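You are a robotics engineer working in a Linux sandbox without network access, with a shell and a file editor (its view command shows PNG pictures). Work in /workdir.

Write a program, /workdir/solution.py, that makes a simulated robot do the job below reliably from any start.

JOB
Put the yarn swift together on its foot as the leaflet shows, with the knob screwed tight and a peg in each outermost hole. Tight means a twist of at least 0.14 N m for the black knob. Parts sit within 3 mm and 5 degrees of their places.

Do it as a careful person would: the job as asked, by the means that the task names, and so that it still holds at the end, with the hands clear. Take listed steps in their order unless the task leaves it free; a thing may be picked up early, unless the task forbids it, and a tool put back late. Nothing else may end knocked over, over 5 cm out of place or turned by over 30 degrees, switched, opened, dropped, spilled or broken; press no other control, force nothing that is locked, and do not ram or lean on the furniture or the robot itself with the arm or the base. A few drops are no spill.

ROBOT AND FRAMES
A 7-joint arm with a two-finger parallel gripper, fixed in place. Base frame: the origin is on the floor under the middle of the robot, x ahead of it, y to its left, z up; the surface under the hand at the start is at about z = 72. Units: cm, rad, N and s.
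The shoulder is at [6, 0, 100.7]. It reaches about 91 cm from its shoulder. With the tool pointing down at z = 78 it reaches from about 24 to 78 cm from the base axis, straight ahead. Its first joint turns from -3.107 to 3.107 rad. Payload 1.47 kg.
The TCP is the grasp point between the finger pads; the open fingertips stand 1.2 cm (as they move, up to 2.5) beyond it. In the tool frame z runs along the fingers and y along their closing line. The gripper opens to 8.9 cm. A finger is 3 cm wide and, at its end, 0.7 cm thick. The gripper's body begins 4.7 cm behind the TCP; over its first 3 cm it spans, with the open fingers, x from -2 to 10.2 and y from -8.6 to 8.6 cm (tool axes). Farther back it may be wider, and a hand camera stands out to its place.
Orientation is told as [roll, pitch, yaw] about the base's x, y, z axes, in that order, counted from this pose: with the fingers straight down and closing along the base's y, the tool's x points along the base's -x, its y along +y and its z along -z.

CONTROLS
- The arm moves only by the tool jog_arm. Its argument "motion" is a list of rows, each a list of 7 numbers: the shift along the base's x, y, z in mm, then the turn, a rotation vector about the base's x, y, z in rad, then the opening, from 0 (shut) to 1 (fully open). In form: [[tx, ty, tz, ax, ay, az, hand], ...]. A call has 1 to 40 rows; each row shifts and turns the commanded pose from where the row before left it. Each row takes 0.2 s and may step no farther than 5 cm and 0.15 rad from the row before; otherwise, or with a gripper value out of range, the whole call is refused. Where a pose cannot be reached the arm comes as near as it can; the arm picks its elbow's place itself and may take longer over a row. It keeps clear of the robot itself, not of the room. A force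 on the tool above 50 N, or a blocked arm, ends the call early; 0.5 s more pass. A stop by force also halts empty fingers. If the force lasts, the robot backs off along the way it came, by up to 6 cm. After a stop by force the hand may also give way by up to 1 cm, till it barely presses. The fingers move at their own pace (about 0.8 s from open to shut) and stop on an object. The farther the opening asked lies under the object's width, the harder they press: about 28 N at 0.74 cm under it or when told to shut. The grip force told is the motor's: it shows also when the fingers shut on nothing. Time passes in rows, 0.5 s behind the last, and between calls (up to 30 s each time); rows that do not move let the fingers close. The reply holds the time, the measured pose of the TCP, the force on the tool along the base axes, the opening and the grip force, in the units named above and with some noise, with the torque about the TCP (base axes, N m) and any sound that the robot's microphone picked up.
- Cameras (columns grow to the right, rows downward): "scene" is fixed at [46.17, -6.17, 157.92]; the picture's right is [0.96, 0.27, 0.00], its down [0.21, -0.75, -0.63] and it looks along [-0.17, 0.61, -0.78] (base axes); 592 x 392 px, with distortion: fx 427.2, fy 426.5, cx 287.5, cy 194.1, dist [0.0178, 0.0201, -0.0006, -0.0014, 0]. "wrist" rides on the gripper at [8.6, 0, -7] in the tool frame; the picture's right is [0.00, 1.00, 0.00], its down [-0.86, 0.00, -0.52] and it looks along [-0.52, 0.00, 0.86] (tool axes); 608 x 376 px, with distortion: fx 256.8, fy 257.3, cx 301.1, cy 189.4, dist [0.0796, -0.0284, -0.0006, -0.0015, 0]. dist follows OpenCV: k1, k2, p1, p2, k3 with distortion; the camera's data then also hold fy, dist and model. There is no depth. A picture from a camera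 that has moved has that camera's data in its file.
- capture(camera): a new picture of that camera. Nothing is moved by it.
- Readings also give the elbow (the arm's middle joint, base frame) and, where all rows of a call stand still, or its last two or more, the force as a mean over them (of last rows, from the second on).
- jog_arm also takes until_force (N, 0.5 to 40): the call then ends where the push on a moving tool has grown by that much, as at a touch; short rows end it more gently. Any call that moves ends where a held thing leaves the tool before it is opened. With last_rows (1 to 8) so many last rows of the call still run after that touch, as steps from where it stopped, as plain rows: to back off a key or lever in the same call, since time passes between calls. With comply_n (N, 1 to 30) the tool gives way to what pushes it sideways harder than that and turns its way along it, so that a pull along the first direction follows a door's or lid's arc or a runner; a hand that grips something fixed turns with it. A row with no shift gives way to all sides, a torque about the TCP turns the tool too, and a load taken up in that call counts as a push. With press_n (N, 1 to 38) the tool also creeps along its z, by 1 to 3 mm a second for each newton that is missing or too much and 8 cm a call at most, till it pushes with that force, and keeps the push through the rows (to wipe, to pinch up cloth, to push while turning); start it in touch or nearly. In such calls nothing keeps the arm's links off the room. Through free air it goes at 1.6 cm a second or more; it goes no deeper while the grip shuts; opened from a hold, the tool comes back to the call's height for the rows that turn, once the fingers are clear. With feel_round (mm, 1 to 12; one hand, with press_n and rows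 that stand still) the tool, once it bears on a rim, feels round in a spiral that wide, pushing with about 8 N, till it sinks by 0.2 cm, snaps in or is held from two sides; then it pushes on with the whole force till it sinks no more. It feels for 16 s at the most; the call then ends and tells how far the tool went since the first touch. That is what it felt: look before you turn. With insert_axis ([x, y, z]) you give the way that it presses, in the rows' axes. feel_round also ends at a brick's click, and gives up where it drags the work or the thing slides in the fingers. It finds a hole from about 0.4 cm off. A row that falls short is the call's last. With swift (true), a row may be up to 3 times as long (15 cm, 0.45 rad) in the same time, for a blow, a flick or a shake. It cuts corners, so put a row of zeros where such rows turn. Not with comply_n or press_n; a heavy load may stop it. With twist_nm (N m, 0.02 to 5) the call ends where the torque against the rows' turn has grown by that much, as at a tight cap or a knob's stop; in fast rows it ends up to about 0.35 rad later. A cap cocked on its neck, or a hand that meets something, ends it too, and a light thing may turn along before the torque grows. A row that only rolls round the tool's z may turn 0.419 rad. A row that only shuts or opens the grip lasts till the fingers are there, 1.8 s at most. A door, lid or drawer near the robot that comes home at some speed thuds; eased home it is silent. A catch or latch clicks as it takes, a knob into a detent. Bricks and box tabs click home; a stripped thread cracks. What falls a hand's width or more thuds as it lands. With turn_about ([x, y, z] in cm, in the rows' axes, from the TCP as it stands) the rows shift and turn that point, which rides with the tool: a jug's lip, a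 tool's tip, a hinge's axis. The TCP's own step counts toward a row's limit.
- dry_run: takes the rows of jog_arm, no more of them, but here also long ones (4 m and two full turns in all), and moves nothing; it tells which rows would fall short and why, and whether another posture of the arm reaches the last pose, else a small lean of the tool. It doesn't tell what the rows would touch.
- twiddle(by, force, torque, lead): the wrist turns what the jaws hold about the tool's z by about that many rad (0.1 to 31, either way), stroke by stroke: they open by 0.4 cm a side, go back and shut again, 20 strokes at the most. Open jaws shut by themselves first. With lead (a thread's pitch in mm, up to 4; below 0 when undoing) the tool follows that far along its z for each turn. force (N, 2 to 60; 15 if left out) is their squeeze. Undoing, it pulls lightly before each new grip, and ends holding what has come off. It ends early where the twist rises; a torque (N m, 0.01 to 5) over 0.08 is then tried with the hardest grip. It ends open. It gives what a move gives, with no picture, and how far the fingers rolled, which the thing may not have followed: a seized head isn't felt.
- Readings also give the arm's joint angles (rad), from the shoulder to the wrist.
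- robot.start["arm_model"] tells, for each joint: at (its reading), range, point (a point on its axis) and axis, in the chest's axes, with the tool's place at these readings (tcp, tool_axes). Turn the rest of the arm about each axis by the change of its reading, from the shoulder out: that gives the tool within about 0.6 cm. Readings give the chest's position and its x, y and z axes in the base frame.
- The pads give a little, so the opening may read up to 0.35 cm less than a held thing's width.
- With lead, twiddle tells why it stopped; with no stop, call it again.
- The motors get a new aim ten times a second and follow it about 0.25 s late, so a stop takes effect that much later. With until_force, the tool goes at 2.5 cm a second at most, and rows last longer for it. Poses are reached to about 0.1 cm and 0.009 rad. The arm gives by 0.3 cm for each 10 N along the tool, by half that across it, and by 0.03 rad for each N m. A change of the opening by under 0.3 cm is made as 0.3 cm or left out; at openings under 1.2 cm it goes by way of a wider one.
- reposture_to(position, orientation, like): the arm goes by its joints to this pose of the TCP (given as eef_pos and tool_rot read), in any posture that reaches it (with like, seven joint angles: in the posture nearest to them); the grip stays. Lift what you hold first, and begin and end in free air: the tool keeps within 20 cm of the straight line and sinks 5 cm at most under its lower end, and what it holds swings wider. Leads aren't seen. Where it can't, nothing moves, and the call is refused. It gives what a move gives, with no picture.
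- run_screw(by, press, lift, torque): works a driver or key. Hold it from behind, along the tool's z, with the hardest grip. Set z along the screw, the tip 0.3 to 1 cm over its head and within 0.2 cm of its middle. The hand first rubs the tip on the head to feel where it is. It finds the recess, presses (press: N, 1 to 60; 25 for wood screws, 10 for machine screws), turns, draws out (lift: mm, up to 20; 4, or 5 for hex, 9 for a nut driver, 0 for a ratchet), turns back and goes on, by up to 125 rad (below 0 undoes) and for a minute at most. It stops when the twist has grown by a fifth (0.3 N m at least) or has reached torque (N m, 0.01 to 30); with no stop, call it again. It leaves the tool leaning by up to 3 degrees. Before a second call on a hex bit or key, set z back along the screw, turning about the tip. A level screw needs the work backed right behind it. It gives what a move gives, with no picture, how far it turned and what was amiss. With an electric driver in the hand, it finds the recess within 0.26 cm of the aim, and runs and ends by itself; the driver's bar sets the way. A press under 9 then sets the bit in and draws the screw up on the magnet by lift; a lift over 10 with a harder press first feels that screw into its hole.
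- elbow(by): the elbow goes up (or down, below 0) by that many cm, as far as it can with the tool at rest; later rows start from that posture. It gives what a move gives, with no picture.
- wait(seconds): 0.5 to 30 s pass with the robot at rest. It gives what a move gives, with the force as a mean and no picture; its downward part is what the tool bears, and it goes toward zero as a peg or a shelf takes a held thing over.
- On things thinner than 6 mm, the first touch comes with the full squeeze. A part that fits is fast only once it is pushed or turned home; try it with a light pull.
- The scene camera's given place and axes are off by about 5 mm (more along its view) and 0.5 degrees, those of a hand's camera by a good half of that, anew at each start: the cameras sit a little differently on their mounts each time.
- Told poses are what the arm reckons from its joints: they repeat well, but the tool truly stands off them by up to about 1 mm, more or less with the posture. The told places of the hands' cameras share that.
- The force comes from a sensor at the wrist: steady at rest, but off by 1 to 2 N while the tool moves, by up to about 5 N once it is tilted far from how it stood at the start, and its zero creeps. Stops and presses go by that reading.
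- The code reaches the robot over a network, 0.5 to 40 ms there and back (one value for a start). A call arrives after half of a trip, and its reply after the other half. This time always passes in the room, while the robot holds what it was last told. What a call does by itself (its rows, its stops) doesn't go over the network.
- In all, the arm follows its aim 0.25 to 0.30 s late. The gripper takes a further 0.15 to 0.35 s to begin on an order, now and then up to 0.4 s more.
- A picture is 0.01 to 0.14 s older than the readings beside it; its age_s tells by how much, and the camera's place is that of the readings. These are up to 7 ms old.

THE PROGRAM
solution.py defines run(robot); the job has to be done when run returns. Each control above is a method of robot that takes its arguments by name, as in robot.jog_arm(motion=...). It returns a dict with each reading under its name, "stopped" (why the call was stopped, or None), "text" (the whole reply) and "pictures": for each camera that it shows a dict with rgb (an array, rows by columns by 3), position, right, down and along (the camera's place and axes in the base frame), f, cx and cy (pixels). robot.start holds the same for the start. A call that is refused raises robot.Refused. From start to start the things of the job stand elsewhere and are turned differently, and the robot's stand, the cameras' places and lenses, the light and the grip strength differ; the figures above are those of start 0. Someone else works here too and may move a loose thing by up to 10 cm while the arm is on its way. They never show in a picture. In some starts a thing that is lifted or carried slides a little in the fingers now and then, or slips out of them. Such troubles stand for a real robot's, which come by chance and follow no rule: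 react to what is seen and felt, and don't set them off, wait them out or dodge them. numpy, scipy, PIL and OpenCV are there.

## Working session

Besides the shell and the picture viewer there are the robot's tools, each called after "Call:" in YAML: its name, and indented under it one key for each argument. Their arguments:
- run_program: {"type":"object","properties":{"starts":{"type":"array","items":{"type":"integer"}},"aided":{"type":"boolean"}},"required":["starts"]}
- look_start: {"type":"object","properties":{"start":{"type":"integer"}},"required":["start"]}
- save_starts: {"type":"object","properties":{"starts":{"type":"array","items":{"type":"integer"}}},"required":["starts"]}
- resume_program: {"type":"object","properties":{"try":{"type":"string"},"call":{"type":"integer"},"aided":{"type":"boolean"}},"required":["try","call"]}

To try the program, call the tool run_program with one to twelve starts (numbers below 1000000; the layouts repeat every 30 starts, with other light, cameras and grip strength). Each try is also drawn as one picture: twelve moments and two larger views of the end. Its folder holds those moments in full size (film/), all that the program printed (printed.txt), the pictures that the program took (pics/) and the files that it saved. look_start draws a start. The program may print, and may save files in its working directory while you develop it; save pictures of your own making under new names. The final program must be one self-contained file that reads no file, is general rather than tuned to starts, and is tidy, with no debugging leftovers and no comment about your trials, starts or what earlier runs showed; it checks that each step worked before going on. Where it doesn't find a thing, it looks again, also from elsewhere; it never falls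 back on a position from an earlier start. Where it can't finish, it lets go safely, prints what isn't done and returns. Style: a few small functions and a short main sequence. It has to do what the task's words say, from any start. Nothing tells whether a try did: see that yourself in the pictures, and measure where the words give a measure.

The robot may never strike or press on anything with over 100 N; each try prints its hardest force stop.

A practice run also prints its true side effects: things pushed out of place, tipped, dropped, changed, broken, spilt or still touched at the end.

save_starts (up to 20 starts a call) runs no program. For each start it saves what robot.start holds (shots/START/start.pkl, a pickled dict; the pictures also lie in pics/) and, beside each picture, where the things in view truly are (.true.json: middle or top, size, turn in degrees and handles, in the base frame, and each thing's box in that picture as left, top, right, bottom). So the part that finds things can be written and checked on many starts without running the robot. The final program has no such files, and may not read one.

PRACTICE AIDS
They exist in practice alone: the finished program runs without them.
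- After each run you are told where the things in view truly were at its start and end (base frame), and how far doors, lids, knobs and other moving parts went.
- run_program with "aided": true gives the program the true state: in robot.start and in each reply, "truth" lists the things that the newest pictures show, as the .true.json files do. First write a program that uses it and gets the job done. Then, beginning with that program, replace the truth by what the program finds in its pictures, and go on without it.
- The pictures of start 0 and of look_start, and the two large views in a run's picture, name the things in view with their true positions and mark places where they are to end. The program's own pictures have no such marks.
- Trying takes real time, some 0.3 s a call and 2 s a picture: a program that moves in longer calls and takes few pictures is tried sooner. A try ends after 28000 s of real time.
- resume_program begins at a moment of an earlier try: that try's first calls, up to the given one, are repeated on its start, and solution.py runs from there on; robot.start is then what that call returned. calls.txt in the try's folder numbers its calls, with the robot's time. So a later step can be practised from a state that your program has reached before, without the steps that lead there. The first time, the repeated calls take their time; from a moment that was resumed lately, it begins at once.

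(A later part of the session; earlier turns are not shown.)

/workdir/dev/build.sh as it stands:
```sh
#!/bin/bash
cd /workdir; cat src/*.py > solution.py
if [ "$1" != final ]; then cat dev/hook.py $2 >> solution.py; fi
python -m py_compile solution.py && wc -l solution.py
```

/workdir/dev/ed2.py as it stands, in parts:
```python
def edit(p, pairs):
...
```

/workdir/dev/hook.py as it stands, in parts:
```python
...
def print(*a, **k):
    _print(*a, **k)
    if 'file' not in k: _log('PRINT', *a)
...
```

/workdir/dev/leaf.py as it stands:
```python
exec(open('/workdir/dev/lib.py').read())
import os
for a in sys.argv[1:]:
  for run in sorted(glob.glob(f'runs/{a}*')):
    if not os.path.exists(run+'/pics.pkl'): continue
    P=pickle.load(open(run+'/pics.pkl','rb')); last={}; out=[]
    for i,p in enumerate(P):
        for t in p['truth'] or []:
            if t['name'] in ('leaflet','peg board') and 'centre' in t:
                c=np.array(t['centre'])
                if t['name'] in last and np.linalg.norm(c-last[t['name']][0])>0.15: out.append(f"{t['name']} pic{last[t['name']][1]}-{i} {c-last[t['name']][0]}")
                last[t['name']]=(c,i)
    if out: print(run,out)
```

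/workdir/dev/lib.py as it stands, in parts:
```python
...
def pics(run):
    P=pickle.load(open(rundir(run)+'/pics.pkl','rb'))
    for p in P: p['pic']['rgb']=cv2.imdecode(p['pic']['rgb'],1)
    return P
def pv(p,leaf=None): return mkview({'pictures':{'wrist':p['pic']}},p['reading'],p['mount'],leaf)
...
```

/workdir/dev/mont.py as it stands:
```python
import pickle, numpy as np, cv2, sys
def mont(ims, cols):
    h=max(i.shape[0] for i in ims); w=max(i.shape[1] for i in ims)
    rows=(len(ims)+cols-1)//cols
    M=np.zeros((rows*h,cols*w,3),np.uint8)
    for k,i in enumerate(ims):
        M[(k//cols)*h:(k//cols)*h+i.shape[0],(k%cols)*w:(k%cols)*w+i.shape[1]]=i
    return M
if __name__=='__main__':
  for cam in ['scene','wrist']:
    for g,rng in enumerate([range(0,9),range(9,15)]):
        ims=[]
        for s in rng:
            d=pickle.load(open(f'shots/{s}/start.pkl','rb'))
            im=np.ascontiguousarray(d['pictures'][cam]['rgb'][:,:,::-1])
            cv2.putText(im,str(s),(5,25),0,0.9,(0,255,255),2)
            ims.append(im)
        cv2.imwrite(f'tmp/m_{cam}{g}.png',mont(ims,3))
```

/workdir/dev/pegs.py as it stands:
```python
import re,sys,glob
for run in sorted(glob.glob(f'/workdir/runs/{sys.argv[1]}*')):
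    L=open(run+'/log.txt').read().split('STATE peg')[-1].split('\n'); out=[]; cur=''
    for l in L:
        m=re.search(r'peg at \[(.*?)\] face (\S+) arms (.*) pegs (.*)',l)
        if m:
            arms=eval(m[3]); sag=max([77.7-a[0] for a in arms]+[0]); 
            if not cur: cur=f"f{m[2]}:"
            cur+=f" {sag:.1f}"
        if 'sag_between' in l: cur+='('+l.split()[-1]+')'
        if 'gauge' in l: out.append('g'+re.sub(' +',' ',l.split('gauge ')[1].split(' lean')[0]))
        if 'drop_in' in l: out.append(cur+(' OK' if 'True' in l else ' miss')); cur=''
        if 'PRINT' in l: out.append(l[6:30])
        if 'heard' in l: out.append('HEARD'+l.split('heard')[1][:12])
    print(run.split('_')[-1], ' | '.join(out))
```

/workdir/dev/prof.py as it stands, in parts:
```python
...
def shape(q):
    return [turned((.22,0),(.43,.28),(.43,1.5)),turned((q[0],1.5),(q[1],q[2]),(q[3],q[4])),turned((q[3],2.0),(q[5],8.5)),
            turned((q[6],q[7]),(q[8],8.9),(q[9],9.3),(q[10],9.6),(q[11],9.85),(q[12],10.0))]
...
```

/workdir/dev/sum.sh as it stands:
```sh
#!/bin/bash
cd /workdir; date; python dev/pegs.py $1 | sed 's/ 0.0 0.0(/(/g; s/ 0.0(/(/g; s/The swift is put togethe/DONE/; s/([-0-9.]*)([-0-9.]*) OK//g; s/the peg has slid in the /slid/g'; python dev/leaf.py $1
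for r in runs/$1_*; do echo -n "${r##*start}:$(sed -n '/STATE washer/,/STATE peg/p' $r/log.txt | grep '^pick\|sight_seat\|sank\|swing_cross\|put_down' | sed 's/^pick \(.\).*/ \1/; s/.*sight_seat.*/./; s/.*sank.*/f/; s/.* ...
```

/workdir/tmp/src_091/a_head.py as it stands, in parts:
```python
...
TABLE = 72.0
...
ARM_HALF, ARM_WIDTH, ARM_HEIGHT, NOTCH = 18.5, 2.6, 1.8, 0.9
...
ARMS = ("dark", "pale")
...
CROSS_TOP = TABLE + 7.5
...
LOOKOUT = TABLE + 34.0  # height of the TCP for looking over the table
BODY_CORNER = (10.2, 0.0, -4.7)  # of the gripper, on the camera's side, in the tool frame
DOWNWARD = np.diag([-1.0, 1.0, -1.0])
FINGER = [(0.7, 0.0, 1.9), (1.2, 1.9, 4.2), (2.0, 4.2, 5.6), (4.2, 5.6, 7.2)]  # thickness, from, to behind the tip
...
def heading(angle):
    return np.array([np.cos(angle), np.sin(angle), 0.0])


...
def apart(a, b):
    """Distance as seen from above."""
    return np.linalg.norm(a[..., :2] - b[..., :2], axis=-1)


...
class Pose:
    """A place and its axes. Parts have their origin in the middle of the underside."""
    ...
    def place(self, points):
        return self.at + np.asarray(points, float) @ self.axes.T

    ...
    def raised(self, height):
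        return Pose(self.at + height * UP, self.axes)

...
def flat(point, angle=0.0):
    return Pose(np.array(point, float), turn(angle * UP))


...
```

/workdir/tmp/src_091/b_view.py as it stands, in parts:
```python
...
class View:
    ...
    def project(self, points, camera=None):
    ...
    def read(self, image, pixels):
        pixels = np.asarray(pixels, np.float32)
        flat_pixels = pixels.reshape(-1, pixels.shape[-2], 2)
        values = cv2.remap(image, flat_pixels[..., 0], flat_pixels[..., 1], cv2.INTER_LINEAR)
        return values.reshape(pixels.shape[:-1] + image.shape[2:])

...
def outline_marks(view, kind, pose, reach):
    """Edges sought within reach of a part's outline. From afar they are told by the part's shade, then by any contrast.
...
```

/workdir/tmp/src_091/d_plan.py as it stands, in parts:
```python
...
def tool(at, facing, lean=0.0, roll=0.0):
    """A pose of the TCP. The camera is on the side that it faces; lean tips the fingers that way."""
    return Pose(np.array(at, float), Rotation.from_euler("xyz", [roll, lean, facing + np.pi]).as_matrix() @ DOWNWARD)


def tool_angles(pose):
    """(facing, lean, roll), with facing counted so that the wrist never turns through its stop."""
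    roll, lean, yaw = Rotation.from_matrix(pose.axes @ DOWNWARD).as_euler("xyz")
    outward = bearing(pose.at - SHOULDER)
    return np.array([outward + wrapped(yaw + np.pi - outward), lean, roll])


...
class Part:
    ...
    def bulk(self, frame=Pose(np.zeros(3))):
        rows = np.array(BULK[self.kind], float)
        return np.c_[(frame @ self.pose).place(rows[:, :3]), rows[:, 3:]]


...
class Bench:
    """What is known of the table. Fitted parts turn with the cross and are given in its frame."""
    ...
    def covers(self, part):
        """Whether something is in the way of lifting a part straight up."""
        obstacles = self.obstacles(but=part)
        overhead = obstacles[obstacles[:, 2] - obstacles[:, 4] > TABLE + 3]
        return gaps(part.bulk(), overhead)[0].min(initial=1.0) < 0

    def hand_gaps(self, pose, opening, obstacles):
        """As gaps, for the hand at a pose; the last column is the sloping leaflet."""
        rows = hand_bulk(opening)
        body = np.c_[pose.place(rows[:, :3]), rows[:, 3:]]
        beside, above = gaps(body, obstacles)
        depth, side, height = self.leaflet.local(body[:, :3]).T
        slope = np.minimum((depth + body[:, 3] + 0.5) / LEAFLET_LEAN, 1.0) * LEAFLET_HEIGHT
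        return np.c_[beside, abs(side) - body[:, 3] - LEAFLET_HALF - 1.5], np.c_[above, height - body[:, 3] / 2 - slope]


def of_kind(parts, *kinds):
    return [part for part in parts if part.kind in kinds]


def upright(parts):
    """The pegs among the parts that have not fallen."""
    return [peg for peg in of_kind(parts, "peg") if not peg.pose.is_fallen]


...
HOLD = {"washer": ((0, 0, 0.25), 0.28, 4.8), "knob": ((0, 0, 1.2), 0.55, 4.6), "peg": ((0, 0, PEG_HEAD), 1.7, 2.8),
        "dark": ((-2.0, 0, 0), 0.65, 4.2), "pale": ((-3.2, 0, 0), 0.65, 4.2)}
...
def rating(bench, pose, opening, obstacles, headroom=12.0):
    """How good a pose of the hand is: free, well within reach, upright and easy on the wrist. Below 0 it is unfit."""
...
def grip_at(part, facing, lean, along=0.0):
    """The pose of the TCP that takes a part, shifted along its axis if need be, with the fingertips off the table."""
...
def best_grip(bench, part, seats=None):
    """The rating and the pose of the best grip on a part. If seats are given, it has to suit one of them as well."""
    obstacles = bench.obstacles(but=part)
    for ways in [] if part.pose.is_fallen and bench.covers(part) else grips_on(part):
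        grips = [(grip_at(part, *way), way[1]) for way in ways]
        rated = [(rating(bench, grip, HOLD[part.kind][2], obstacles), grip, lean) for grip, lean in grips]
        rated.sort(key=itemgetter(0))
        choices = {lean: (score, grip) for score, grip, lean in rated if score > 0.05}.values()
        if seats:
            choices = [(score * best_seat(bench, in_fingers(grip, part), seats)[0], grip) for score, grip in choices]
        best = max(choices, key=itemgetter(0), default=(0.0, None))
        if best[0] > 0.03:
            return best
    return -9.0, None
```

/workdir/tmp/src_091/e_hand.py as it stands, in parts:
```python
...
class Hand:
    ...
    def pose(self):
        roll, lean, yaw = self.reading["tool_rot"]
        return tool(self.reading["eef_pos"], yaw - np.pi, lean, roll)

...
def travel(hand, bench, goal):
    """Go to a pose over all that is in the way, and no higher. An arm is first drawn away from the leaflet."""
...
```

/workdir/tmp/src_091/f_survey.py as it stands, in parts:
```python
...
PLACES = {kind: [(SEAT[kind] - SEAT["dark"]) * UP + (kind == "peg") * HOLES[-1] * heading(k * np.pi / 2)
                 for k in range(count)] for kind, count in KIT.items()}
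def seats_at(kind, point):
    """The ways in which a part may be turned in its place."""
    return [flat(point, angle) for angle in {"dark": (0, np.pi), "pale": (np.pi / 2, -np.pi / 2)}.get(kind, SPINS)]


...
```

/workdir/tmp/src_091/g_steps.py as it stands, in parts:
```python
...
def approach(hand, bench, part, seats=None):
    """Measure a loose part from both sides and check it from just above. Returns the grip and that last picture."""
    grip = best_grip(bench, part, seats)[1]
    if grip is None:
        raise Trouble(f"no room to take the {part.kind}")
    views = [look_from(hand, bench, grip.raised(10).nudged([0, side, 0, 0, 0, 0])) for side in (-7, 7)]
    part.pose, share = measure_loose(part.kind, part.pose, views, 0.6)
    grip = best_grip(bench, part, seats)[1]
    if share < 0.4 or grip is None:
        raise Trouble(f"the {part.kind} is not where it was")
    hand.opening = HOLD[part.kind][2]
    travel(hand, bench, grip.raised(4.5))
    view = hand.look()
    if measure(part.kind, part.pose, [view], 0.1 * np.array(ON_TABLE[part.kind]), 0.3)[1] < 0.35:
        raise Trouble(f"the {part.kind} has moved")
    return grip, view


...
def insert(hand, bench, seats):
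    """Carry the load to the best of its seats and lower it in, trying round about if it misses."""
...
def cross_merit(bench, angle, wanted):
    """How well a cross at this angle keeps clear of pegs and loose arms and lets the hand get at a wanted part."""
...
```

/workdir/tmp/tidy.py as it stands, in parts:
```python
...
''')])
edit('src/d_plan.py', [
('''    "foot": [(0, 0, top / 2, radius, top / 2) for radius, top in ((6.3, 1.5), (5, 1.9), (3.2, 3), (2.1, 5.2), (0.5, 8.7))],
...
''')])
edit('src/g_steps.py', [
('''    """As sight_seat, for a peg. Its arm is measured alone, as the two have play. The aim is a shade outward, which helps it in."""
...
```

Call:
run_program:
  starts: [253,254,274,276,280,283,284,300,301,302,303,305]
  aided: true

```text
start 253: the program ran to its end; ended at 700 s after 253 calls; force stops 0; side effects: none; picture: runs/092_start253/film.png
truly, at the start (base frame, cm): brass washer middle [42.1, 16.8, 73.4], turned -39.0 degrees; dark swift arm middle [24.7, 46.8, 72.9], turned -46.0 degrees; pale swift arm middle [23.4, 57.6, 72.9], turned 148.0 degrees; swift peg middle [54.3, 28.7, 77.5], turned -39.0 degrees; swift peg middle [51.3, 31.1, 77.5], turned -39.0 degrees; swift peg middle [51.9, 25.7, 77.5], turned -39.0 degrees; swift peg middle [48.9, 28.1, 77.5], turned -39.0 degrees; black knob middle [37.3, 45.7, 73.0], turned -128.0 degrees; peg board middle [45.0, 20.3, 73.0], turned -39.0 degrees
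truly, at the end (base frame, cm): dark swift arm middle [37.8, 33.6, 78.6], turned 29.0 degrees; pale swift arm middle [37.8, 33.6, 78.6], turned 119.0 degrees; swift peg middle [29.8, 47.8, 83.0], turned 10.0 degrees; swift peg middle [45.8, 19.5, 83.0], turned -38.0 degrees; swift peg middle [52.0, 41.6, 83.0], turned 31.0 degrees; swift peg middle [23.6, 25.7, 83.0], turned 51.0 degrees; black knob middle [37.8, 33.6, 80.6], turned -119.0 degrees; peg board middle [44.9, 20.3, 73.0], turned -39.0 degrees; leaflet middle [61.0, 47.7, 85.3], turned -46.0 degrees
The swift is put together.

start 254: the program ran to its end; ended at 682 s after 254 calls; force stops 0; side effects: none; picture: runs/092_start254/film.png
truly, at the start (base frame, cm): brass washer middle [58.3, 22.7, 73.4], turned -49.0 degrees; dark swift arm middle [36.1, 54.1, 72.9], turned -48.0 degrees; pale swift arm middle [33.0, 63.0, 72.9], turned -38.0 degrees; swift peg middle [72.4, 32.2, 77.5], turned -49.0 degrees; swift peg middle [69.9, 35.1, 77.5], turned -49.0 degrees; swift peg middle [69.5, 29.8, 77.5], turned -49.0 degrees; swift peg middle [67.0, 32.7, 77.5], turned -49.0 degrees; black knob middle [48.4, 27.3, 73.0], turned -102.0 degrees
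truly, at the end (base frame, cm): dark swift arm middle [48.5, 37.1, 78.6], turned -60.0 degrees; pale swift arm middle [48.5, 37.1, 78.6], turned 30.0 degrees; swift peg middle [62.5, 45.3, 83.0], turned 0.0 degrees; swift peg middle [34.5, 29.0, 83.0], turned 100.0 degrees; swift peg middle [56.7, 23.1, 83.0], turned -50.0 degrees; swift peg middle [40.3, 51.1, 83.0], turned -107.0 degrees; black knob middle [48.4, 37.1, 80.6], turned -110.0 degrees; peg board middle [61.7, 25.6, 73.0], turned -49.0 degrees; leaflet middle [71.9, 52.2, 85.3], turned -45.0 degrees; light switch rocker middle [85.2, 54.1, 119.3], turned to 7.0 degrees (shut -7.0, open 7.0)
truly, parts that move: light switch rocker turns from -7 (shut) to 7 (open) degrees: 7 at the start, 7 to 7 on the way, 7 at the end
The swift is put together.

start 274: the program ran to its end; ended at 875 s after 327 calls; force stops 0; side effects: none; picture: runs/092_start274/film.png
truly, at the start (base frame, cm): brass washer middle [42.9, 26.5, 73.4], turned -28.0 degrees; dark swift arm middle [27.5, 59.5, 72.9], turned -47.0 degrees; pale swift arm middle [21.4, 64.9, 72.9], turned -46.0 degrees; swift peg middle [52.4, 40.6, 77.5], turned -28.0 degrees; swift peg middle [49.1, 42.4, 77.5], turned -28.0 degrees; swift peg middle [50.7, 37.2, 77.5], turned -28.0 degrees; swift peg middle [47.3, 39.0, 77.5], turned -28.0 degrees; black knob middle [21.5, 33.9, 73.0], turned 177.0 degrees
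truly, at the end (base frame, cm): dark swift arm middle [37.8, 40.7, 78.6], turned 32.0 degrees; pale swift arm middle [37.8, 40.7, 78.6], turned -60.0 degrees; swift peg middle [23.8, 32.5, 83.0], turned 103.0 degrees; swift peg middle [51.8, 48.9, 83.0], turned 151.0 degrees; swift peg middle [29.1, 54.4, 83.0], turned -14.0 degrees; swift peg middle [46.5, 27.0, 83.0], turned -47.0 degrees; black knob middle [37.8, 40.7, 80.6], turned 109.0 degrees; peg board middle [45.0, 30.5, 73.0], turned -28.0 degrees; leaflet middle [60.0, 56.5, 85.3], turned -42.0 degrees
the knob has moved; looking again
the knob has moved; looking again
the peg has slid in the fingers; looking again
The swift is put together.

start 276: the program ran to its end; ended at 705 s after 262 calls; force stops 0; side effects: none; picture: runs/092_start276/film.png
truly, at the start (base frame, cm): brass washer middle [47.7, 22.3, 73.4], turned -36.0 degrees; dark swift arm middle [25.3, 56.4, 72.9], turned -45.0 degrees; pale swift arm middle [23.8, 64.3, 72.9], turned -42.0 degrees; swift peg middle [59.2, 34.9, 77.5], turned -36.0 degrees; swift peg middle [56.1, 37.1, 77.5], turned -36.0 degrees; swift peg middle [56.9, 31.8, 77.5], turned -36.0 degrees; swift peg middle [53.9, 34.0, 77.5], turned -36.0 degrees; black knob middle [39.5, 31.2, 73.0], turned -159.0 degrees; peg board middle [50.3, 26.0, 73.0], turned -36.0 degrees
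truly, at the end (base frame, cm): dark swift arm middle [37.8, 40.7, 78.6], turned 45.0 degrees; pale swift arm middle [37.8, 40.7, 78.6], turned -45.0 degrees; swift peg middle [26.3, 52.1, 83.0], turned 30.0 degrees; swift peg middle [49.3, 29.2, 83.0], turned -32.0 degrees; swift peg middle [26.4, 29.1, 83.0], turned 58.0 degrees; swift peg middle [49.3, 52.2, 83.0], turned 80.0 degrees; black knob middle [37.8, 40.7, 80.6], turned 179.0 degrees; peg board middle [50.3, 26.0, 73.0], turned -36.0 degrees; leaflet middle [60.3, 56.5, 85.3], turned -42.0 degrees; light switch rocker middle [74.6, 57.7, 119.3], turned to 7.0 degrees (shut -7.0, open 7.0)
truly, parts that move: light switch rocker turns from -7 (shut) to 7 (open) degrees: 7 at the start, 7 to 7 on the way, 7 at the end
The swift is put together.

start 280: the program ran to its end; ended at 966 s after 377 calls; force stops 0; side effects: none; picture: runs/092_start280/film.png
truly, at the start (base frame, cm): brass washer middle [58.9, 16.4, 73.4], turned -42.0 degrees; dark swift arm middle [36.4, 55.1, 72.9], turned -43.0 degrees; pale swift arm middle [29.4, 60.1, 72.9], turned -53.0 degrees; swift peg middle [71.6, 27.6, 77.5], turned -42.0 degrees; swift peg middle [68.8, 30.2, 77.5], turned -42.0 degrees; swift peg middle [69.1, 24.8, 77.5], turned -42.0 degrees; swift peg middle [66.3, 27.4, 77.5], turned -42.0 degrees; black knob middle [54.9, 44.6, 73.0], turned 6.0 degrees
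truly, at the end (base frame, cm): dark swift arm middle [48.4, 37.2, 78.6], turned 14.0 degrees; pale swift arm middle [48.4, 37.2, 78.6], turned -76.0 degrees; swift peg middle [64.1, 41.3, 83.0], turned 12.0 degrees; swift peg middle [32.7, 33.2, 83.0], turned 94.0 degrees; swift peg middle [44.3, 52.9, 83.0], turned -29.0 degrees; swift peg middle [52.5, 21.5, 83.0], turned -58.0 degrees; black knob middle [48.4, 37.1, 80.6], turned 92.0 degrees; peg board middle [61.9, 19.8, 73.0], turned -42.0 degrees; leaflet middle [70.9, 53.4, 85.3], turned -47.0 degrees; light switch rocker middle [85.2, 54.1, 119.3], turned to 7.0 degrees (shut -7.0, open 7.0)
truly, parts that move: light switch rocker turns from -7 (shut) to 7 (open) degrees: 7 at the start, 7 to 7 on the way, 7 at the end
the peg has slid in the fingers; looking again
the peg has slid in the fingers; looking again
the peg has slid in the fingers; looking again
The swift is put together.

start 283: the program ran to its end; ended at 729 s after 263 calls; force stops 0; side effects: none; picture: runs/092_start283/film.png
truly, at the start (base frame, cm): brass washer middle [42.1, 16.8, 73.4], turned -39.0 degrees; dark swift arm middle [24.7, 46.8, 72.9], turned -46.0 degrees; pale swift arm middle [23.4, 57.6, 72.9], turned 148.0 degrees; swift peg middle [54.3, 28.7, 77.5], turned -39.0 degrees; swift peg middle [51.3, 31.1, 77.5], turned -39.0 degrees; swift peg middle [51.9, 25.7, 77.5], turned -39.0 degrees; swift peg middle [48.9, 28.1, 77.5], turned -39.0 degrees; black knob middle [37.3, 45.7, 73.0], turned -128.0 degrees; peg board middle [45.0, 20.3, 73.0], turned -39.0 degrees; leaflet middle [61.0, 47.7, 85.3], turned -46.0 degrees; light switch rocker middle [74.6, 50.6, 119.3], turned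 to 7.0 degrees (shut -7.0, open 7.0)
truly, at the end (base frame, cm): dark swift arm middle [37.8, 33.6, 78.6], turned 31.0 degrees; pale swift arm middle [37.8, 33.6, 78.6], turned 121.0 degrees; swift peg middle [29.6, 47.5, 83.0], turned 11.0 degrees; swift peg middle [46.1, 19.7, 83.0], turned -38.0 degrees; swift peg middle [51.7, 42.1, 83.0], turned -17.0 degrees; swift peg middle [24.0, 25.2, 83.0], turned 54.0 degrees; black knob middle [37.8, 33.6, 80.6], turned -172.0 degrees; peg board middle [45.0, 20.3, 73.0], turned -39.0 degrees; leaflet middle [61.0, 47.7, 85.3], turned -46.0 degrees; light switch rocker middle [74.6, 50.6, 119.3], turned to 7.0 degrees (shut -7.0, open 7.0)
truly, parts that move: light switch rocker turns from -7 (shut) to 7 (open) degrees: 7 at the start, 7 to 7 on the way, 7 at the end
The swift is put together.

start 284: the program ran to its end; ended at 850 s after 326 calls; force stops 0; side effects: none; picture: runs/092_start284/film.png
truly, at the start (base frame, cm): brass washer middle [58.3, 22.7, 73.4], turned -49.0 degrees; dark swift arm middle [36.1, 54.1, 72.9], turned -48.0 degrees; pale swift arm middle [33.0, 63.0, 72.9], turned -38.0 degrees; swift peg middle [72.4, 32.2, 77.5], turned -49.0 degrees; swift peg middle [69.9, 35.1, 77.5], turned -49.0 degrees; swift peg middle [69.5, 29.8, 77.5], turned -49.0 degrees; swift peg middle [67.0, 32.7, 77.5], turned -49.0 degrees; black knob middle [48.4, 27.3, 73.0], turned -102.0 degrees; peg board middle [61.7, 25.6, 73.0], turned -49.0 degrees
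truly, at the end (base frame, cm): dark swift arm middle [48.5, 37.1, 78.6], turned 29.0 degrees; pale swift arm middle [48.5, 37.1, 78.6], turned -61.0 degrees; swift peg middle [62.7, 44.9, 83.0], turned -1.0 degrees; swift peg middle [34.3, 29.2, 83.0], turned 99.0 degrees; swift peg middle [40.5, 51.2, 83.0], turned -50.0 degrees; swift peg middle [56.4, 22.9, 83.0], turned -51.0 degrees; black knob middle [48.4, 37.1, 80.6], turned 11.0 degrees; peg board middle [61.7, 25.6, 73.0], turned -49.0 degrees; leaflet middle [71.9, 52.2, 85.3], turned -45.0 degrees
the knob has moved; looking again
the peg has slid in the fingers; looking again
the peg has slid in the fingers; looking again
The swift is put together.

start 300: the program ran to its end; ended at 706 s after 262 calls; force stops 0; side effects: none; picture: runs/092_start300/film.png
truly, at the start (base frame, cm): brass washer middle [39.5, 27.6, 73.4], turned -49.0 degrees; dark swift arm middle [20.6, 54.2, 72.9], turned -18.0 degrees; pale swift arm middle [19.4, 80.5, 72.9], turned -40.0 degrees; swift peg middle [53.5, 37.2, 77.5], turned -49.0 degrees; swift peg middle [51.0, 40.1, 77.5], turned -49.0 degrees; swift peg middle [50.6, 34.7, 77.5], turned -49.0 degrees; swift peg middle [48.1, 37.6, 77.5], turned -49.0 degrees; black knob middle [24.1, 33.7, 73.0], turned 82.0 degrees; peg board middle [42.9, 30.5, 73.0], turned -49.0 degrees
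truly, at the end (base frame, cm): dark swift arm middle [30.8, 47.7, 78.6], turned -75.0 degrees; pale swift arm middle [30.8, 47.7, 78.6], turned 14.0 degrees; swift peg middle [34.8, 32.0, 83.0], turned -74.0 degrees; swift peg middle [26.7, 63.5, 83.0], turned -33.0 degrees; swift peg middle [15.1, 43.7, 83.0], turned 76.0 degrees; swift peg middle [46.5, 51.8, 83.0], turned 17.0 degrees; black knob middle [30.8, 47.7, 80.6], turned -19.0 degrees; peg board middle [42.9, 30.5, 73.0], turned -49.0 degrees; leaflet middle [53.8, 63.0, 85.3], turned -43.0 degrees
The swift is put together.

start 301: the program ran to its end; ended at 760 s after 278 calls; force stops 0; side effects: none; picture: runs/092_start301/film.png
truly, at the start (base frame, cm): brass washer middle [50.3, 30.5, 73.4], turned -45.0 degrees; dark swift arm middle [28.9, 68.6, 72.9], turned -46.0 degrees; pale swift arm middle [27.6, 78.0, 72.9], turned -47.0 degrees; swift peg middle [63.6, 41.1, 77.5], turned -45.0 degrees; swift peg middle [60.9, 43.8, 77.5], turned -45.0 degrees; swift peg middle [60.9, 38.4, 77.5], turned -45.0 degrees; swift peg middle [58.2, 41.1, 77.5], turned -45.0 degrees; black knob middle [45.2, 42.7, 73.0], turned 135.0 degrees
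truly, at the end (base frame, cm): dark swift arm middle [41.4, 51.3, 78.6], turned 15.0 degrees; pale swift arm middle [41.4, 51.3, 78.6], turned -75.0 degrees; swift peg middle [57.1, 55.6, 83.0], turned 1.0 degrees; swift peg middle [25.8, 47.0, 83.0], turned 92.0 degrees; swift peg middle [37.1, 67.0, 83.0], turned -11.0 degrees; swift peg middle [45.7, 35.7, 83.0], turned -69.0 degrees; black knob middle [41.4, 51.3, 80.6], turned 94.0 degrees; peg board middle [53.4, 33.7, 73.0], turned -45.0 degrees; leaflet middle [64.4, 67.2, 85.3], turned -45.0 degrees; light switch rocker middle [78.2, 68.3, 119.3], turned to 7.0 degrees (shut -7.0, open 7.0)
truly, parts that move: light switch rocker turns from -7 (shut) to 7 (open) degrees: 7 at the start, 7 to 7 on the way, 7 at the end
The swift is put together.

start 302: the program ran to its end; ended at 743 s after 279 calls; force stops 0; side effects: none; picture: runs/092_start302/film.png
truly, at the start (base frame, cm): brass washer middle [48.3, 31.1, 73.4], turned -51.0 degrees; dark swift arm middle [22.7, 63.1, 72.9], turned -48.0 degrees; pale swift arm middle [19.6, 71.3, 72.9], turned -47.0 degrees; swift peg middle [62.5, 40.3, 77.5], turned -51.0 degrees; swift peg middle [60.1, 43.2, 77.5], turned -51.0 degrees; swift peg middle [59.6, 37.9, 77.5], turned -51.0 degrees; swift peg middle [57.2, 40.8, 77.5], turned -51.0 degrees; black knob middle [38.1, 60.8, 73.0], turned 179.0 degrees; peg board middle [51.7, 33.9, 73.0], turned -51.0 degrees
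truly, at the end (base frame, cm): dark swift arm middle [37.9, 47.8, 78.6], turned -68.0 degrees; pale swift arm middle [37.9, 47.8, 78.6], turned 22.0 degrees; swift peg middle [52.9, 53.9, 83.0], turned 11.0 degrees; swift peg middle [22.9, 41.7, 83.0], turned 86.0 degrees; swift peg middle [31.7, 62.8, 83.0], turned -109.0 degrees; swift peg middle [44.0, 32.7, 83.0], turned -78.0 degrees; black knob middle [37.8, 47.7, 80.6], turned -139.0 degrees; peg board middle [51.7, 33.9, 73.0], turned -51.0 degrees; leaflet middle [60.0, 63.3, 85.3], turned -42.0 degrees
The swift is put together.

start 303: the program ran to its end; ended at 688 s after 256 calls; force stops 0; side effects: none; picture: runs/092_start303/film.png
truly, at the start (base frame, cm): brass washer middle [56.1, 21.0, 73.4], turned -35.0 degrees; dark swift arm middle [41.2, 59.3, 72.9], turned -46.0 degrees; pale swift arm middle [30.3, 60.2, 72.9], turned -45.0 degrees; swift peg middle [67.5, 33.6, 77.5], turned -35.0 degrees; swift peg middle [64.4, 35.9, 77.5], turned -35.0 degrees; swift peg middle [65.3, 30.6, 77.5], turned -35.0 degrees; swift peg middle [62.2, 32.8, 77.5], turned -35.0 degrees; black knob middle [33.6, 36.2, 73.0], turned -106.0 degrees
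truly, at the end (base frame, cm): dark swift arm middle [48.5, 37.2, 78.6], turned 30.0 degrees; pale swift arm middle [48.5, 37.2, 78.6], turned -61.0 degrees; swift peg middle [62.6, 45.2, 83.0], turned 15.0 degrees; swift peg middle [34.4, 29.3, 83.0], turned 105.0 degrees; swift peg middle [40.4, 51.2, 83.0], turned -15.0 degrees; swift peg middle [56.6, 23.1, 83.0], turned -47.0 degrees; black knob middle [48.4, 37.1, 80.6], turned -163.0 degrees; peg board middle [58.7, 24.7, 73.0], turned -35.0 degrees; leaflet middle [72.1, 52.7, 85.3], turned -45.0 degrees
The swift is put together.

start 305: the program ran to its end; ended at 730 s after 270 calls; force stops 0; side effects: none; picture: runs/092_start305/film.png
truly, at the start (base frame, cm): brass washer middle [50.0, 30.3, 73.4], turned -52.0 degrees; dark swift arm middle [30.5, 63.8, 72.9], turned -48.0 degrees; pale swift arm middle [29.6, 73.3, 72.9], turned -46.0 degrees; swift peg middle [64.4, 39.3, 77.5], turned -52.0 degrees; swift peg middle [62.1, 42.3, 77.5], turned -52.0 degrees; swift peg middle [61.5, 36.9, 77.5], turned -52.0 degrees; swift peg middle [59.1, 39.9, 77.5], turned -52.0 degrees; black knob middle [29.7, 52.1, 73.0], turned -130.0 degrees; peg board middle [53.5, 33.1, 73.0], turned -52.0 degrees
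truly, at the end (base frame, cm): dark swift arm middle [44.9, 47.7, 78.6], turned 9.0 degrees; pale swift arm middle [44.9, 47.8, 78.6], turned -81.0 degrees; swift peg middle [61.0, 50.2, 83.0], turned 7.0 degrees; swift peg middle [28.9, 45.3, 83.0], turned 76.0 degrees; swift peg middle [42.4, 63.8, 83.0], turned -92.0 degrees; swift peg middle [47.4, 31.7, 83.0], turned -84.0 degrees; black knob middle [44.9, 47.7, 80.6], turned -163.0 degrees; peg board middle [53.5, 33.1, 73.0], turned -52.0 degrees; leaflet middle [67.8, 63.5, 85.3], turned -45.0 degrees; light switch rocker middle [81.7, 64.7, 119.3], turned to 7.0 degrees (shut -7.0, open 7.0)
truly, parts that move: light switch rocker turns from -7 (shut) to 7 (open) degrees: 7 at the start, 7 to 7 on the way, 7 at the end
The swift is put together.
```

```bash
cd /workdir; dev/sum.sh 092; sed -n '/STATE knob/,/STATE peg/p' runs/092_start274/log.txt | grep 'knob\|PRINT\|swing' | cut -c1-165 | head -50
```

```text
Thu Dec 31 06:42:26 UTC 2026
start253 f90:(0.03) | f-90:(-0.06) | f-90:(0.01) | f90: 0.1(-0.00) 0.1(0.02) 0.1(-0.01) OK | DONE
start254 f-90:(0.01) | f90:(0.01) | f-90:(0.01) | f50:(-0.03) | DONE
start274 f-90:(-0.05) | f90:(0.03) | f-90:(0.01) | slid | f90:(0.02) | DONE
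start276 f80:(-0.04) | f-90:(0.00) | f-90:(0.02) | f90:(-0.00) | DONE
start280 slid | f-90:(-0.03) | f90:(0.01) | slid | slid | f-90: 0.0 0.0(0.02) | f60:(-0.01) | DONE
start283 f90:(0.09) | f-90:(-0.03) | f-90:(-0.04) | f90:(-0.03) | DONE
start284 slid | f-90:(-0.02) | f90:(0.02) | f-90:(-0.04) | slid | f50:(0.06) | DONE
start300 f-90:(0.02) | f90:(0.01) | f-90:(0.00) | f90:(0.09) | DONE
start301 f-90:(-0.01) | f90:(0.07) | f-90:(0.09) | f71:(0.04) | DONE
start302 f-90:(0.04) | f90:(0.07) | f-90:(0.08) | f80:(0.04) | DONE
start303 f-90:(0.05) | f90: 0.1(0.03) | f-90:(0.00) | f50:(0.04) | DONE
start305 f-70:(0.05) | f90: 0.0 0.1(-0.03) 0.1 | f-90:(-0.02) | f80:(0.01) | DONE
253: w.f d. p. k. | 254: w. d. p.f k. | 274: w.f d..f p. k SWING k k. | 276: w.f d. p. k. | 280: w.f kP d. p.f k. | 283: w. d. p.f k. | 284: w. d.f p.f k k. | 300: w. d. p. k. | 301: w. kP d.f p. k.f | 302: w..f d.f p.f k. | 303: w. d. p.f k. | 305: w.f d.f p.f k. | 
STATE knob 108
pick knob
    measure knob [21.57 33.68 72.  ] ang 0.0 tilt 0.0 moved [ 0.07 -0.02  0.  ] share 0.98 views 2 | err [ 0.07 -0.22  0.  ] truetilt 0
    measure knob [21.41 33.78 72.4 ] ang 0.0 tilt 0.0 moved [-0.09  0.08  0.  ] share 0.69 views 2 | err [-0.09 -0.12  0.4 ] truetilt 0
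    measure knob [21.57 33.68 72.  ] ang 0.0 tilt 0.0 moved [0. 0. 0.] share 0.00 views 1 | err [-4.73  4.08  0.  ] truetilt 0
PRINT the knob has moved; looking again
survey knob
    measure knob [37.87 40.38 79.93] ang 134.4 tilt 0.0 moved [-0.01 -0.    0.33] share 0.07 views 3 | err [11.57 10.78  7.93] truetilt 0
    is_seated False knob
    sight knob [26.28 29.33 72.  ]  [-0.02 -0.27  0.  ] ;
    swing_cross 119.38272362513815
survey knob
    measure knob [37.86 40.43 79.84] ang 122.0 tilt 0.0 moved [ 0.   -0.    0.24] share 0.07 views 3 | err [11.56 10.83  7.84] truetilt 0
    is_seated False knob
    sight knob [26.3  29.35 72.  ]  [ 0.   -0.25  0.  ] ;
pick knob
    measure knob [26.33 29.31 72.  ] ang 0.0 tilt 0.0 moved [ 0.03 -0.04  0.  ] share 0.54 views 2 | err [ 0.03 -0.29  0.  ] truetilt 0
    measure knob [26.17 29.41 72.4 ] ang 0.0 tilt 0.0 moved [-0.13  0.06  0.  ] share 0.39 views 2 | err [-0.13 -0.19  0.4 ] truetilt 0
    measure knob [26.31 29.29 72.  ] ang 0.0 tilt 0.0 moved [-0.02 -0.02  0.  ] share 0.33 views 1 | err [ 0.01 -0.31  0.  ] truetilt 0
PRINT the knob has moved; looking again
survey knob
    measure knob [37.87 40.42 79.84] ang 122.0 tilt 0.0 moved [ 0.01 -0.    0.24] share 0.08 views 3 | err [11.57 10.82  7.84] truetilt 0
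    is_seated False knob
    sight knob [26.3  29.35 72.  ]  [-0.   -0.25  0.  ] ;
pick knob
    measure knob [26.34 29.3  72.  ] ang 0.0 tilt 0.0 moved [ 0.05 -0.05  0.  ] share 0.57 views 2 | err [ 0.04 -0.3   0.  ] truetilt 0
    measure knob [26.16 29.39 72.4 ] ang 0.0 tilt 0.0 moved [-0.13  0.04  0.  ] share 0.39 views 2 | err [-0.14 -0.21  0.4 ] truetilt 0
    measure knob [26.32 29.3  72.  ] ang 0.0 tilt 0.0 moved [-0.02  0.    0.  ] share 0.35 views 1 | err [ 0.02 -0.3   0.  ] truetilt 0
    measure knob [37.8  40.54 82.26] ang -128.1 tilt 0.4 moved [-0.02  0.01  0.01] share 0.75 views 1 | err [-0.1  -0.17 -0.04] truetilt 0
    measure knob [37.8  40.54 82.26] ang -128.1 tilt 0.4 moved [-0.02  0.01  0.01] share 0.75 views 1 | err [-0.1  -0.17 -0.04] truetilt 0
    let_go knob [37.77 40.44 80.37] F [0.0, -0.7, -0.2]
survey knob
    measure knob [37.84 40.42 79.65] ang 122.0 tilt 0.1 moved [-0.02 -0.01  0.05] share 0.95 views 3 | err [ 0.04 -0.28  0.05] truetilt 0
    is_seated True knob
```

```bash
cd /workdir && sed -n '/STATE knob/,/STATE peg/p' runs/092_start274/log.txt | grep -B1 'measure knob \[26.3' | grep pic; cat > tmp/k1.py <<'EOF'
import sys; sys.path.insert(0,'dev')
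from lib import *
P=pics('092_start274')
ids=[int(a) for a in sys.argv[1:]]
out=[]
for i in ids:
    p=P[i]; v=pv(p); pose=flat([26.32,29.3,72])
    m=outline_marks(v,'knob',pose,0.12)
    c=v.project(pose.place([0,0,1.0])).astype(int)
    im=np.ascontiguousarray(p['pic']['rgb'][:,:,::-1])
    x0,y0=max(c[0]-60,0),max(c[1]-60,0)
    crop=cv2.resize(im[y0:y0+120,x0:x0+120],None,fx=4,fy=4,interpolation=cv2.INTER_CUBIC)
    crop=cv2.copyMakeBorder(crop,0,480-crop.shape[0],0,480-crop.shape[1],cv2.BORDER_CONSTANT)
    for r in m:
        if np.isfinite(r[5]): cv2.circle(crop,(int((r[5]-x0+.5)*4),int((r[6]-y0+.5)*4)),2,(0,255,0) if r[7] else (0,0,255),-1)
    out.append(crop); print(i,len(m),m[:,7].mean())
cv2.imwrite('tmp/a.png',np.hstack(out))
EOF
```

```text
  [135] pic 41 [32.5, 32.78, 85.14] [0.0, 0.1, -1.045]
  [137] pic 42 [26.47, 29.05, 79.56] [0.0, 0.1, -1.045]
  [148] pic 47 [32.47, 32.77, 85.08] [0.0, 0.104, -1.049]
  [150] pic 48 [26.38, 29.12, 79.6] [-0.002, 0.1, -1.04]
```

```bash
cd /workdir && python tmp/k1.py 40 41 42
```

```text
40 63 0.6031746031746031
41 63 0.5396825396825397
42 80 0.425
```

View /workdir/tmp/a.png

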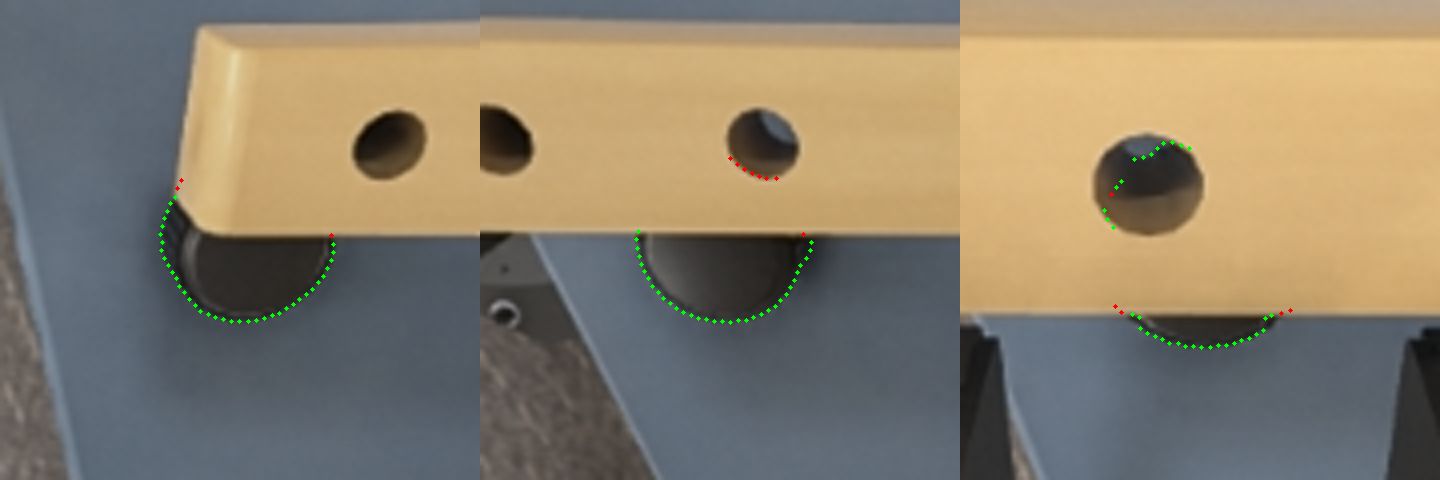

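```bash
cd /workdir && cat tmp/feas.py; python tmp/feas.py > tmp/feas_before.txt 2>&1; python - <<'EOF'
import sys; sys.path.insert(0,'dev'); from ed2 import edit
edit('src/d_plan.py', [
('''    def hand_gaps(self, pose, opening, obstacles):''',
'''    def hides(self, part, facing):
        """Whether the knob lies behind something, for a camera on that side of it."""
        return part.kind == "knob" and self.covers(Part("knob", flat(part.pose.at + 3.5 * heading(facing))))

    def hand_gaps(self, pose, opening, obstacles):'''),
(('        grips = [(grip_at(part, *way), way[1])', '        rated.sort('),
'''        grips = [(grip_at(part, *way), way[1], 0.3 if bench.hides(part, way[0]) else 1.0) for way in ways]
        rated = [(worth * rating(bench, grip, HOLD[part.kind][2], obstacles), grip, lean) for grip, lean, worth in grips]
''')])
EOF
awk 'length>120 {print FILENAME":"FNR": "length}' src/*.py; time python tmp/feas.py > tmp/feas_after.txt 2>&1; diff tmp/feas_before.txt tmp/feas_after.txt | cut -c1-200
```

```text
exec(open('/workdir/dev/lib.py').read())
from multiprocessing import Pool
def load(path):
    mount,s=pickle.load(open(path,'rb')); b=Bench(*[Pose(*x) for x in s[:3]],*[[Part(k,Pose(*x)) for k,x in l] for l in s[3:]]); b.sockets=[p.pose.at for p in upright(b.loose)]; return b
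def job(run):
    s=f"{int(run.split('start')[1])%30:2d}"
    for kind in KIT:
        b=load(f'{run}/state_{kind}.pkl')
        for n in range(KIT[kind]):
            pt=next_hole(b) if kind=='peg' else PLACES[kind][0]; seats=seats_at(kind,pt)
            part=max(of_kind(b.loose,kind),key=lambda p:best_grip(b,p,seats)[0]); g=best_grip(b,part,seats)
            if g[1] is None: s+=f' {kind} NONE'; continue
            ld=in_fingers(g[1],part); r,seat=best_seat(b,ld,seats)
            s+=f" {kind[:2]} {g[0]:.2f}/{tool_angles(g[1])[1]:.1f}/{r:.2f}"+(f"/{abs(np.degrees(wrapped(seat.angle-bearing(seat.at),np.pi))):.0f}" if kind=='peg' else '')
            b.loose.remove(part); b.fitted.append(Part(kind,seat))
    return s.replace('0.','.').replace('-.0/','.0/')
runs=sorted(glob.glob('runs/085_*'))+['runs/076_start241','runs/076_start223','runs/076_start224']
print('\n'.join(Pool(2).map(job,runs)))
src/d_plan.py:215: 121
6c6
<  6 wa 1.39/.0/1.20 da 1.22/.0/1.06 pa 1.37/.0/1.19 kn .70/.4/.86 pe .38/.1/.89/80 pe 1.26/.0/1.06/90 pe 1.29/.0/1.16/90 pe 1.41/.0/1.18/90
---
>  6 wa 1.39/.0/1.20 da 1.22/.0/1.06 pa 1.37/.0/1.19 kn .48/.5/.78 pe .38/.1/.89/80 pe 1.26/.0/1.06/90 pe 1.29/.0/1.16/90 pe 1.41/.0/1.18/90
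15c15
< 14 wa 1.40/.0/1.20 da 1.24/.0/1.06 pa 1.39/.0/1.18 kn .65/.3/.95 pe .40/.1/1.08/90 pe 1.05/.2/1.02/90 pe .44/.4/.77/90 pe .52/.3/.55/50
---
> 14 wa 1.40/.0/1.20 da 1.24/.0/1.06 pa 1.39/.0/1.18 kn .20/.3/.95 pe .40/.1/1.08/90 pe 1.05/.2/1.02/90 pe .44/.4/.77/90 pe .52/.3/.55/50
real	0m31.557s
user	0m59.577s
sys	0m0.091s
```

```bash
cd /workdir && for r in runs/092_* runs/085_*; do echo -n "${r##*start}: "; sed -n '/STATE knob/,/STATE peg/p' $r/log.txt | awk '/^pick knob/{n=0} /measure knob/{n++; if(n<=3){for(i=1;i<=NF;i++) if($i=="share") printf "%s ", $(i+1)}} /^pick knob/{printf "| "}'; echo; done
```

```text
253: | 0.91 0.62 0.82 
254: | 0.81 0.69 0.78 
274: | 0.98 0.69 0.00 | 0.54 0.39 0.33 | 0.57 0.39 0.35 
276: | 0.74 0.72 0.76 
280: | 0.96 0.64 0.90 
283: | 0.90 0.65 0.80 
284: | 0.77 0.53 0.00 | 0.96 0.65 0.95 
300: | 0.98 0.65 1.00 
301: | 1.00 0.73 0.96 
302: | 0.82 0.67 0.87 
303: | 0.91 0.60 0.89 
305: | 0.91 0.61 0.94 
240: | 1.00 0.76 0.95 
242: | 0.79 0.57 0.74 
243: | 0.91 0.62 0.89 
244: | 0.94 0.63 0.94 
245: | 0.94 0.69 0.95 
246: | 0.69 0.74 0.72 
247: | 0.98 0.66 1.00 
248: | 0.73 0.99 0.98 
249: | 0.77 0.65 0.84 
250: | 0.95 0.66 0.00 | 0.87 0.57 0.77 
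251: | 0.96 0.72 0.93 
252: | 0.70 0.97 0.97 
```

```bash
cd /workdir && python - <<'EOF'
import sys; sys.path.insert(0,'dev'); from ed2 import edit
edit('src/a_head.py', [('''BODY_CORNER = (10.2, 0.0, -4.7)  # of the gripper, on the camera's side, in the tool frame
''','''CAMERA = (8.6, 0.0, -7.0)  # in the tool frame
BODY_CORNER = (10.2, 0.0, -4.7)  # of the gripper, on the camera's side
LAST_LOOK = 4.5  # height above a grip from which the part is checked
''')])
edit('src/d_plan.py', [
(('    def hides(self', '    def hand_gaps(self'),
'''    def hides(self, part, grip):
        """Whether an arm of the cross stands between the knob and the camera, as the hand comes down to a grip."""
        sight = grip.raised(LAST_LOOK).place(CAMERA) - part.pose.at
        spot = part.pose.at + sight * (CROSS_TOP - NOTCH - TABLE) / sight[2]
        return part.kind == "knob" and any(apart(spot, arm.bulk(self.cross)).min() < ARM_WIDTH / 2 + 0.6
                                           for arm in of_kind(self.fitted, *ARMS))

'''),
(('        grips = [(grip_at(part, *way), way[1]', '        rated.sort('),
'''        grips = [(grip_at(part, *way), way[1]) for way in ways]
        rated = [(rating(bench, grip, HOLD[part.kind][2], obstacles) * (1 - 0.7 * bench.hides(part, grip)), grip, lean)
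                 for grip, lean in grips]
''')])
edit('src/g_steps.py', [('travel(hand, bench, grip.raised(4.5))','travel(hand, bench, grip.raised(LAST_LOOK))')])
EOF
awk 'length>120 {print FILENAME":"FNR": "length}' src/*.py; python tmp/feas.py > tmp/feas_after.txt 2>&1; diff tmp/feas_before.txt tmp/feas_after.txt | cut -c1-200
cat > tmp/k2.py <<'EOF'
exec(open('/workdir/dev/lib.py').read())
def load(path):
    mount,s=pickle.load(open(path,'rb')); b=Bench(*[Pose(*x) for x in s[:3]],*[[Part(k,Pose(*x)) for k,x in l] for l in s[3:]]); b.sockets=[p.pose.at for p in upright(b.loose)]; return b
b=load('runs/092_start274/state_knob.pkl'); k=of_kind(b.loose,'knob')[0]; k.pose=flat([26.3,29.33,72])
for a in (134.4,122,110,100):
    b.cross=flat(b.cross.at,np.radians(a)); s,g=best_grip(b,k,seats_at('knob',PLACES['knob'][0]))
    print(a,round(s,2),None if g is None else (np.degrees(tool_angles(g)),b.hides(k,g)),round(cross_merit(b,np.radians(a),k),2))
print(b.hides(k,tool([26.47,29.05,75.06],-1.045-np.pi,0.1)))
EOF
python tmp/k2.py
```

```text
134.4 0.11 (array([60.,  0.,  0.]), True) -1.43
122 0.31 (array([-60.,   0.,   0.]), False) 0.12
110 1.23 (array([-50.,   0.,   0.]), False) -0.05
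100 1.27 (array([-30.,   0.,   0.]), False) -0.67
False
```

```bash
cd /workdir && cp -r src tmp/src_093 && dev/build.sh final && grep -c "_log\|truth\|open(" solution.py; md5sum solution.py
```

```text
1503 solution.py
0
25e571e361bd206bc1d94e2f3ba73265  solution.py
```

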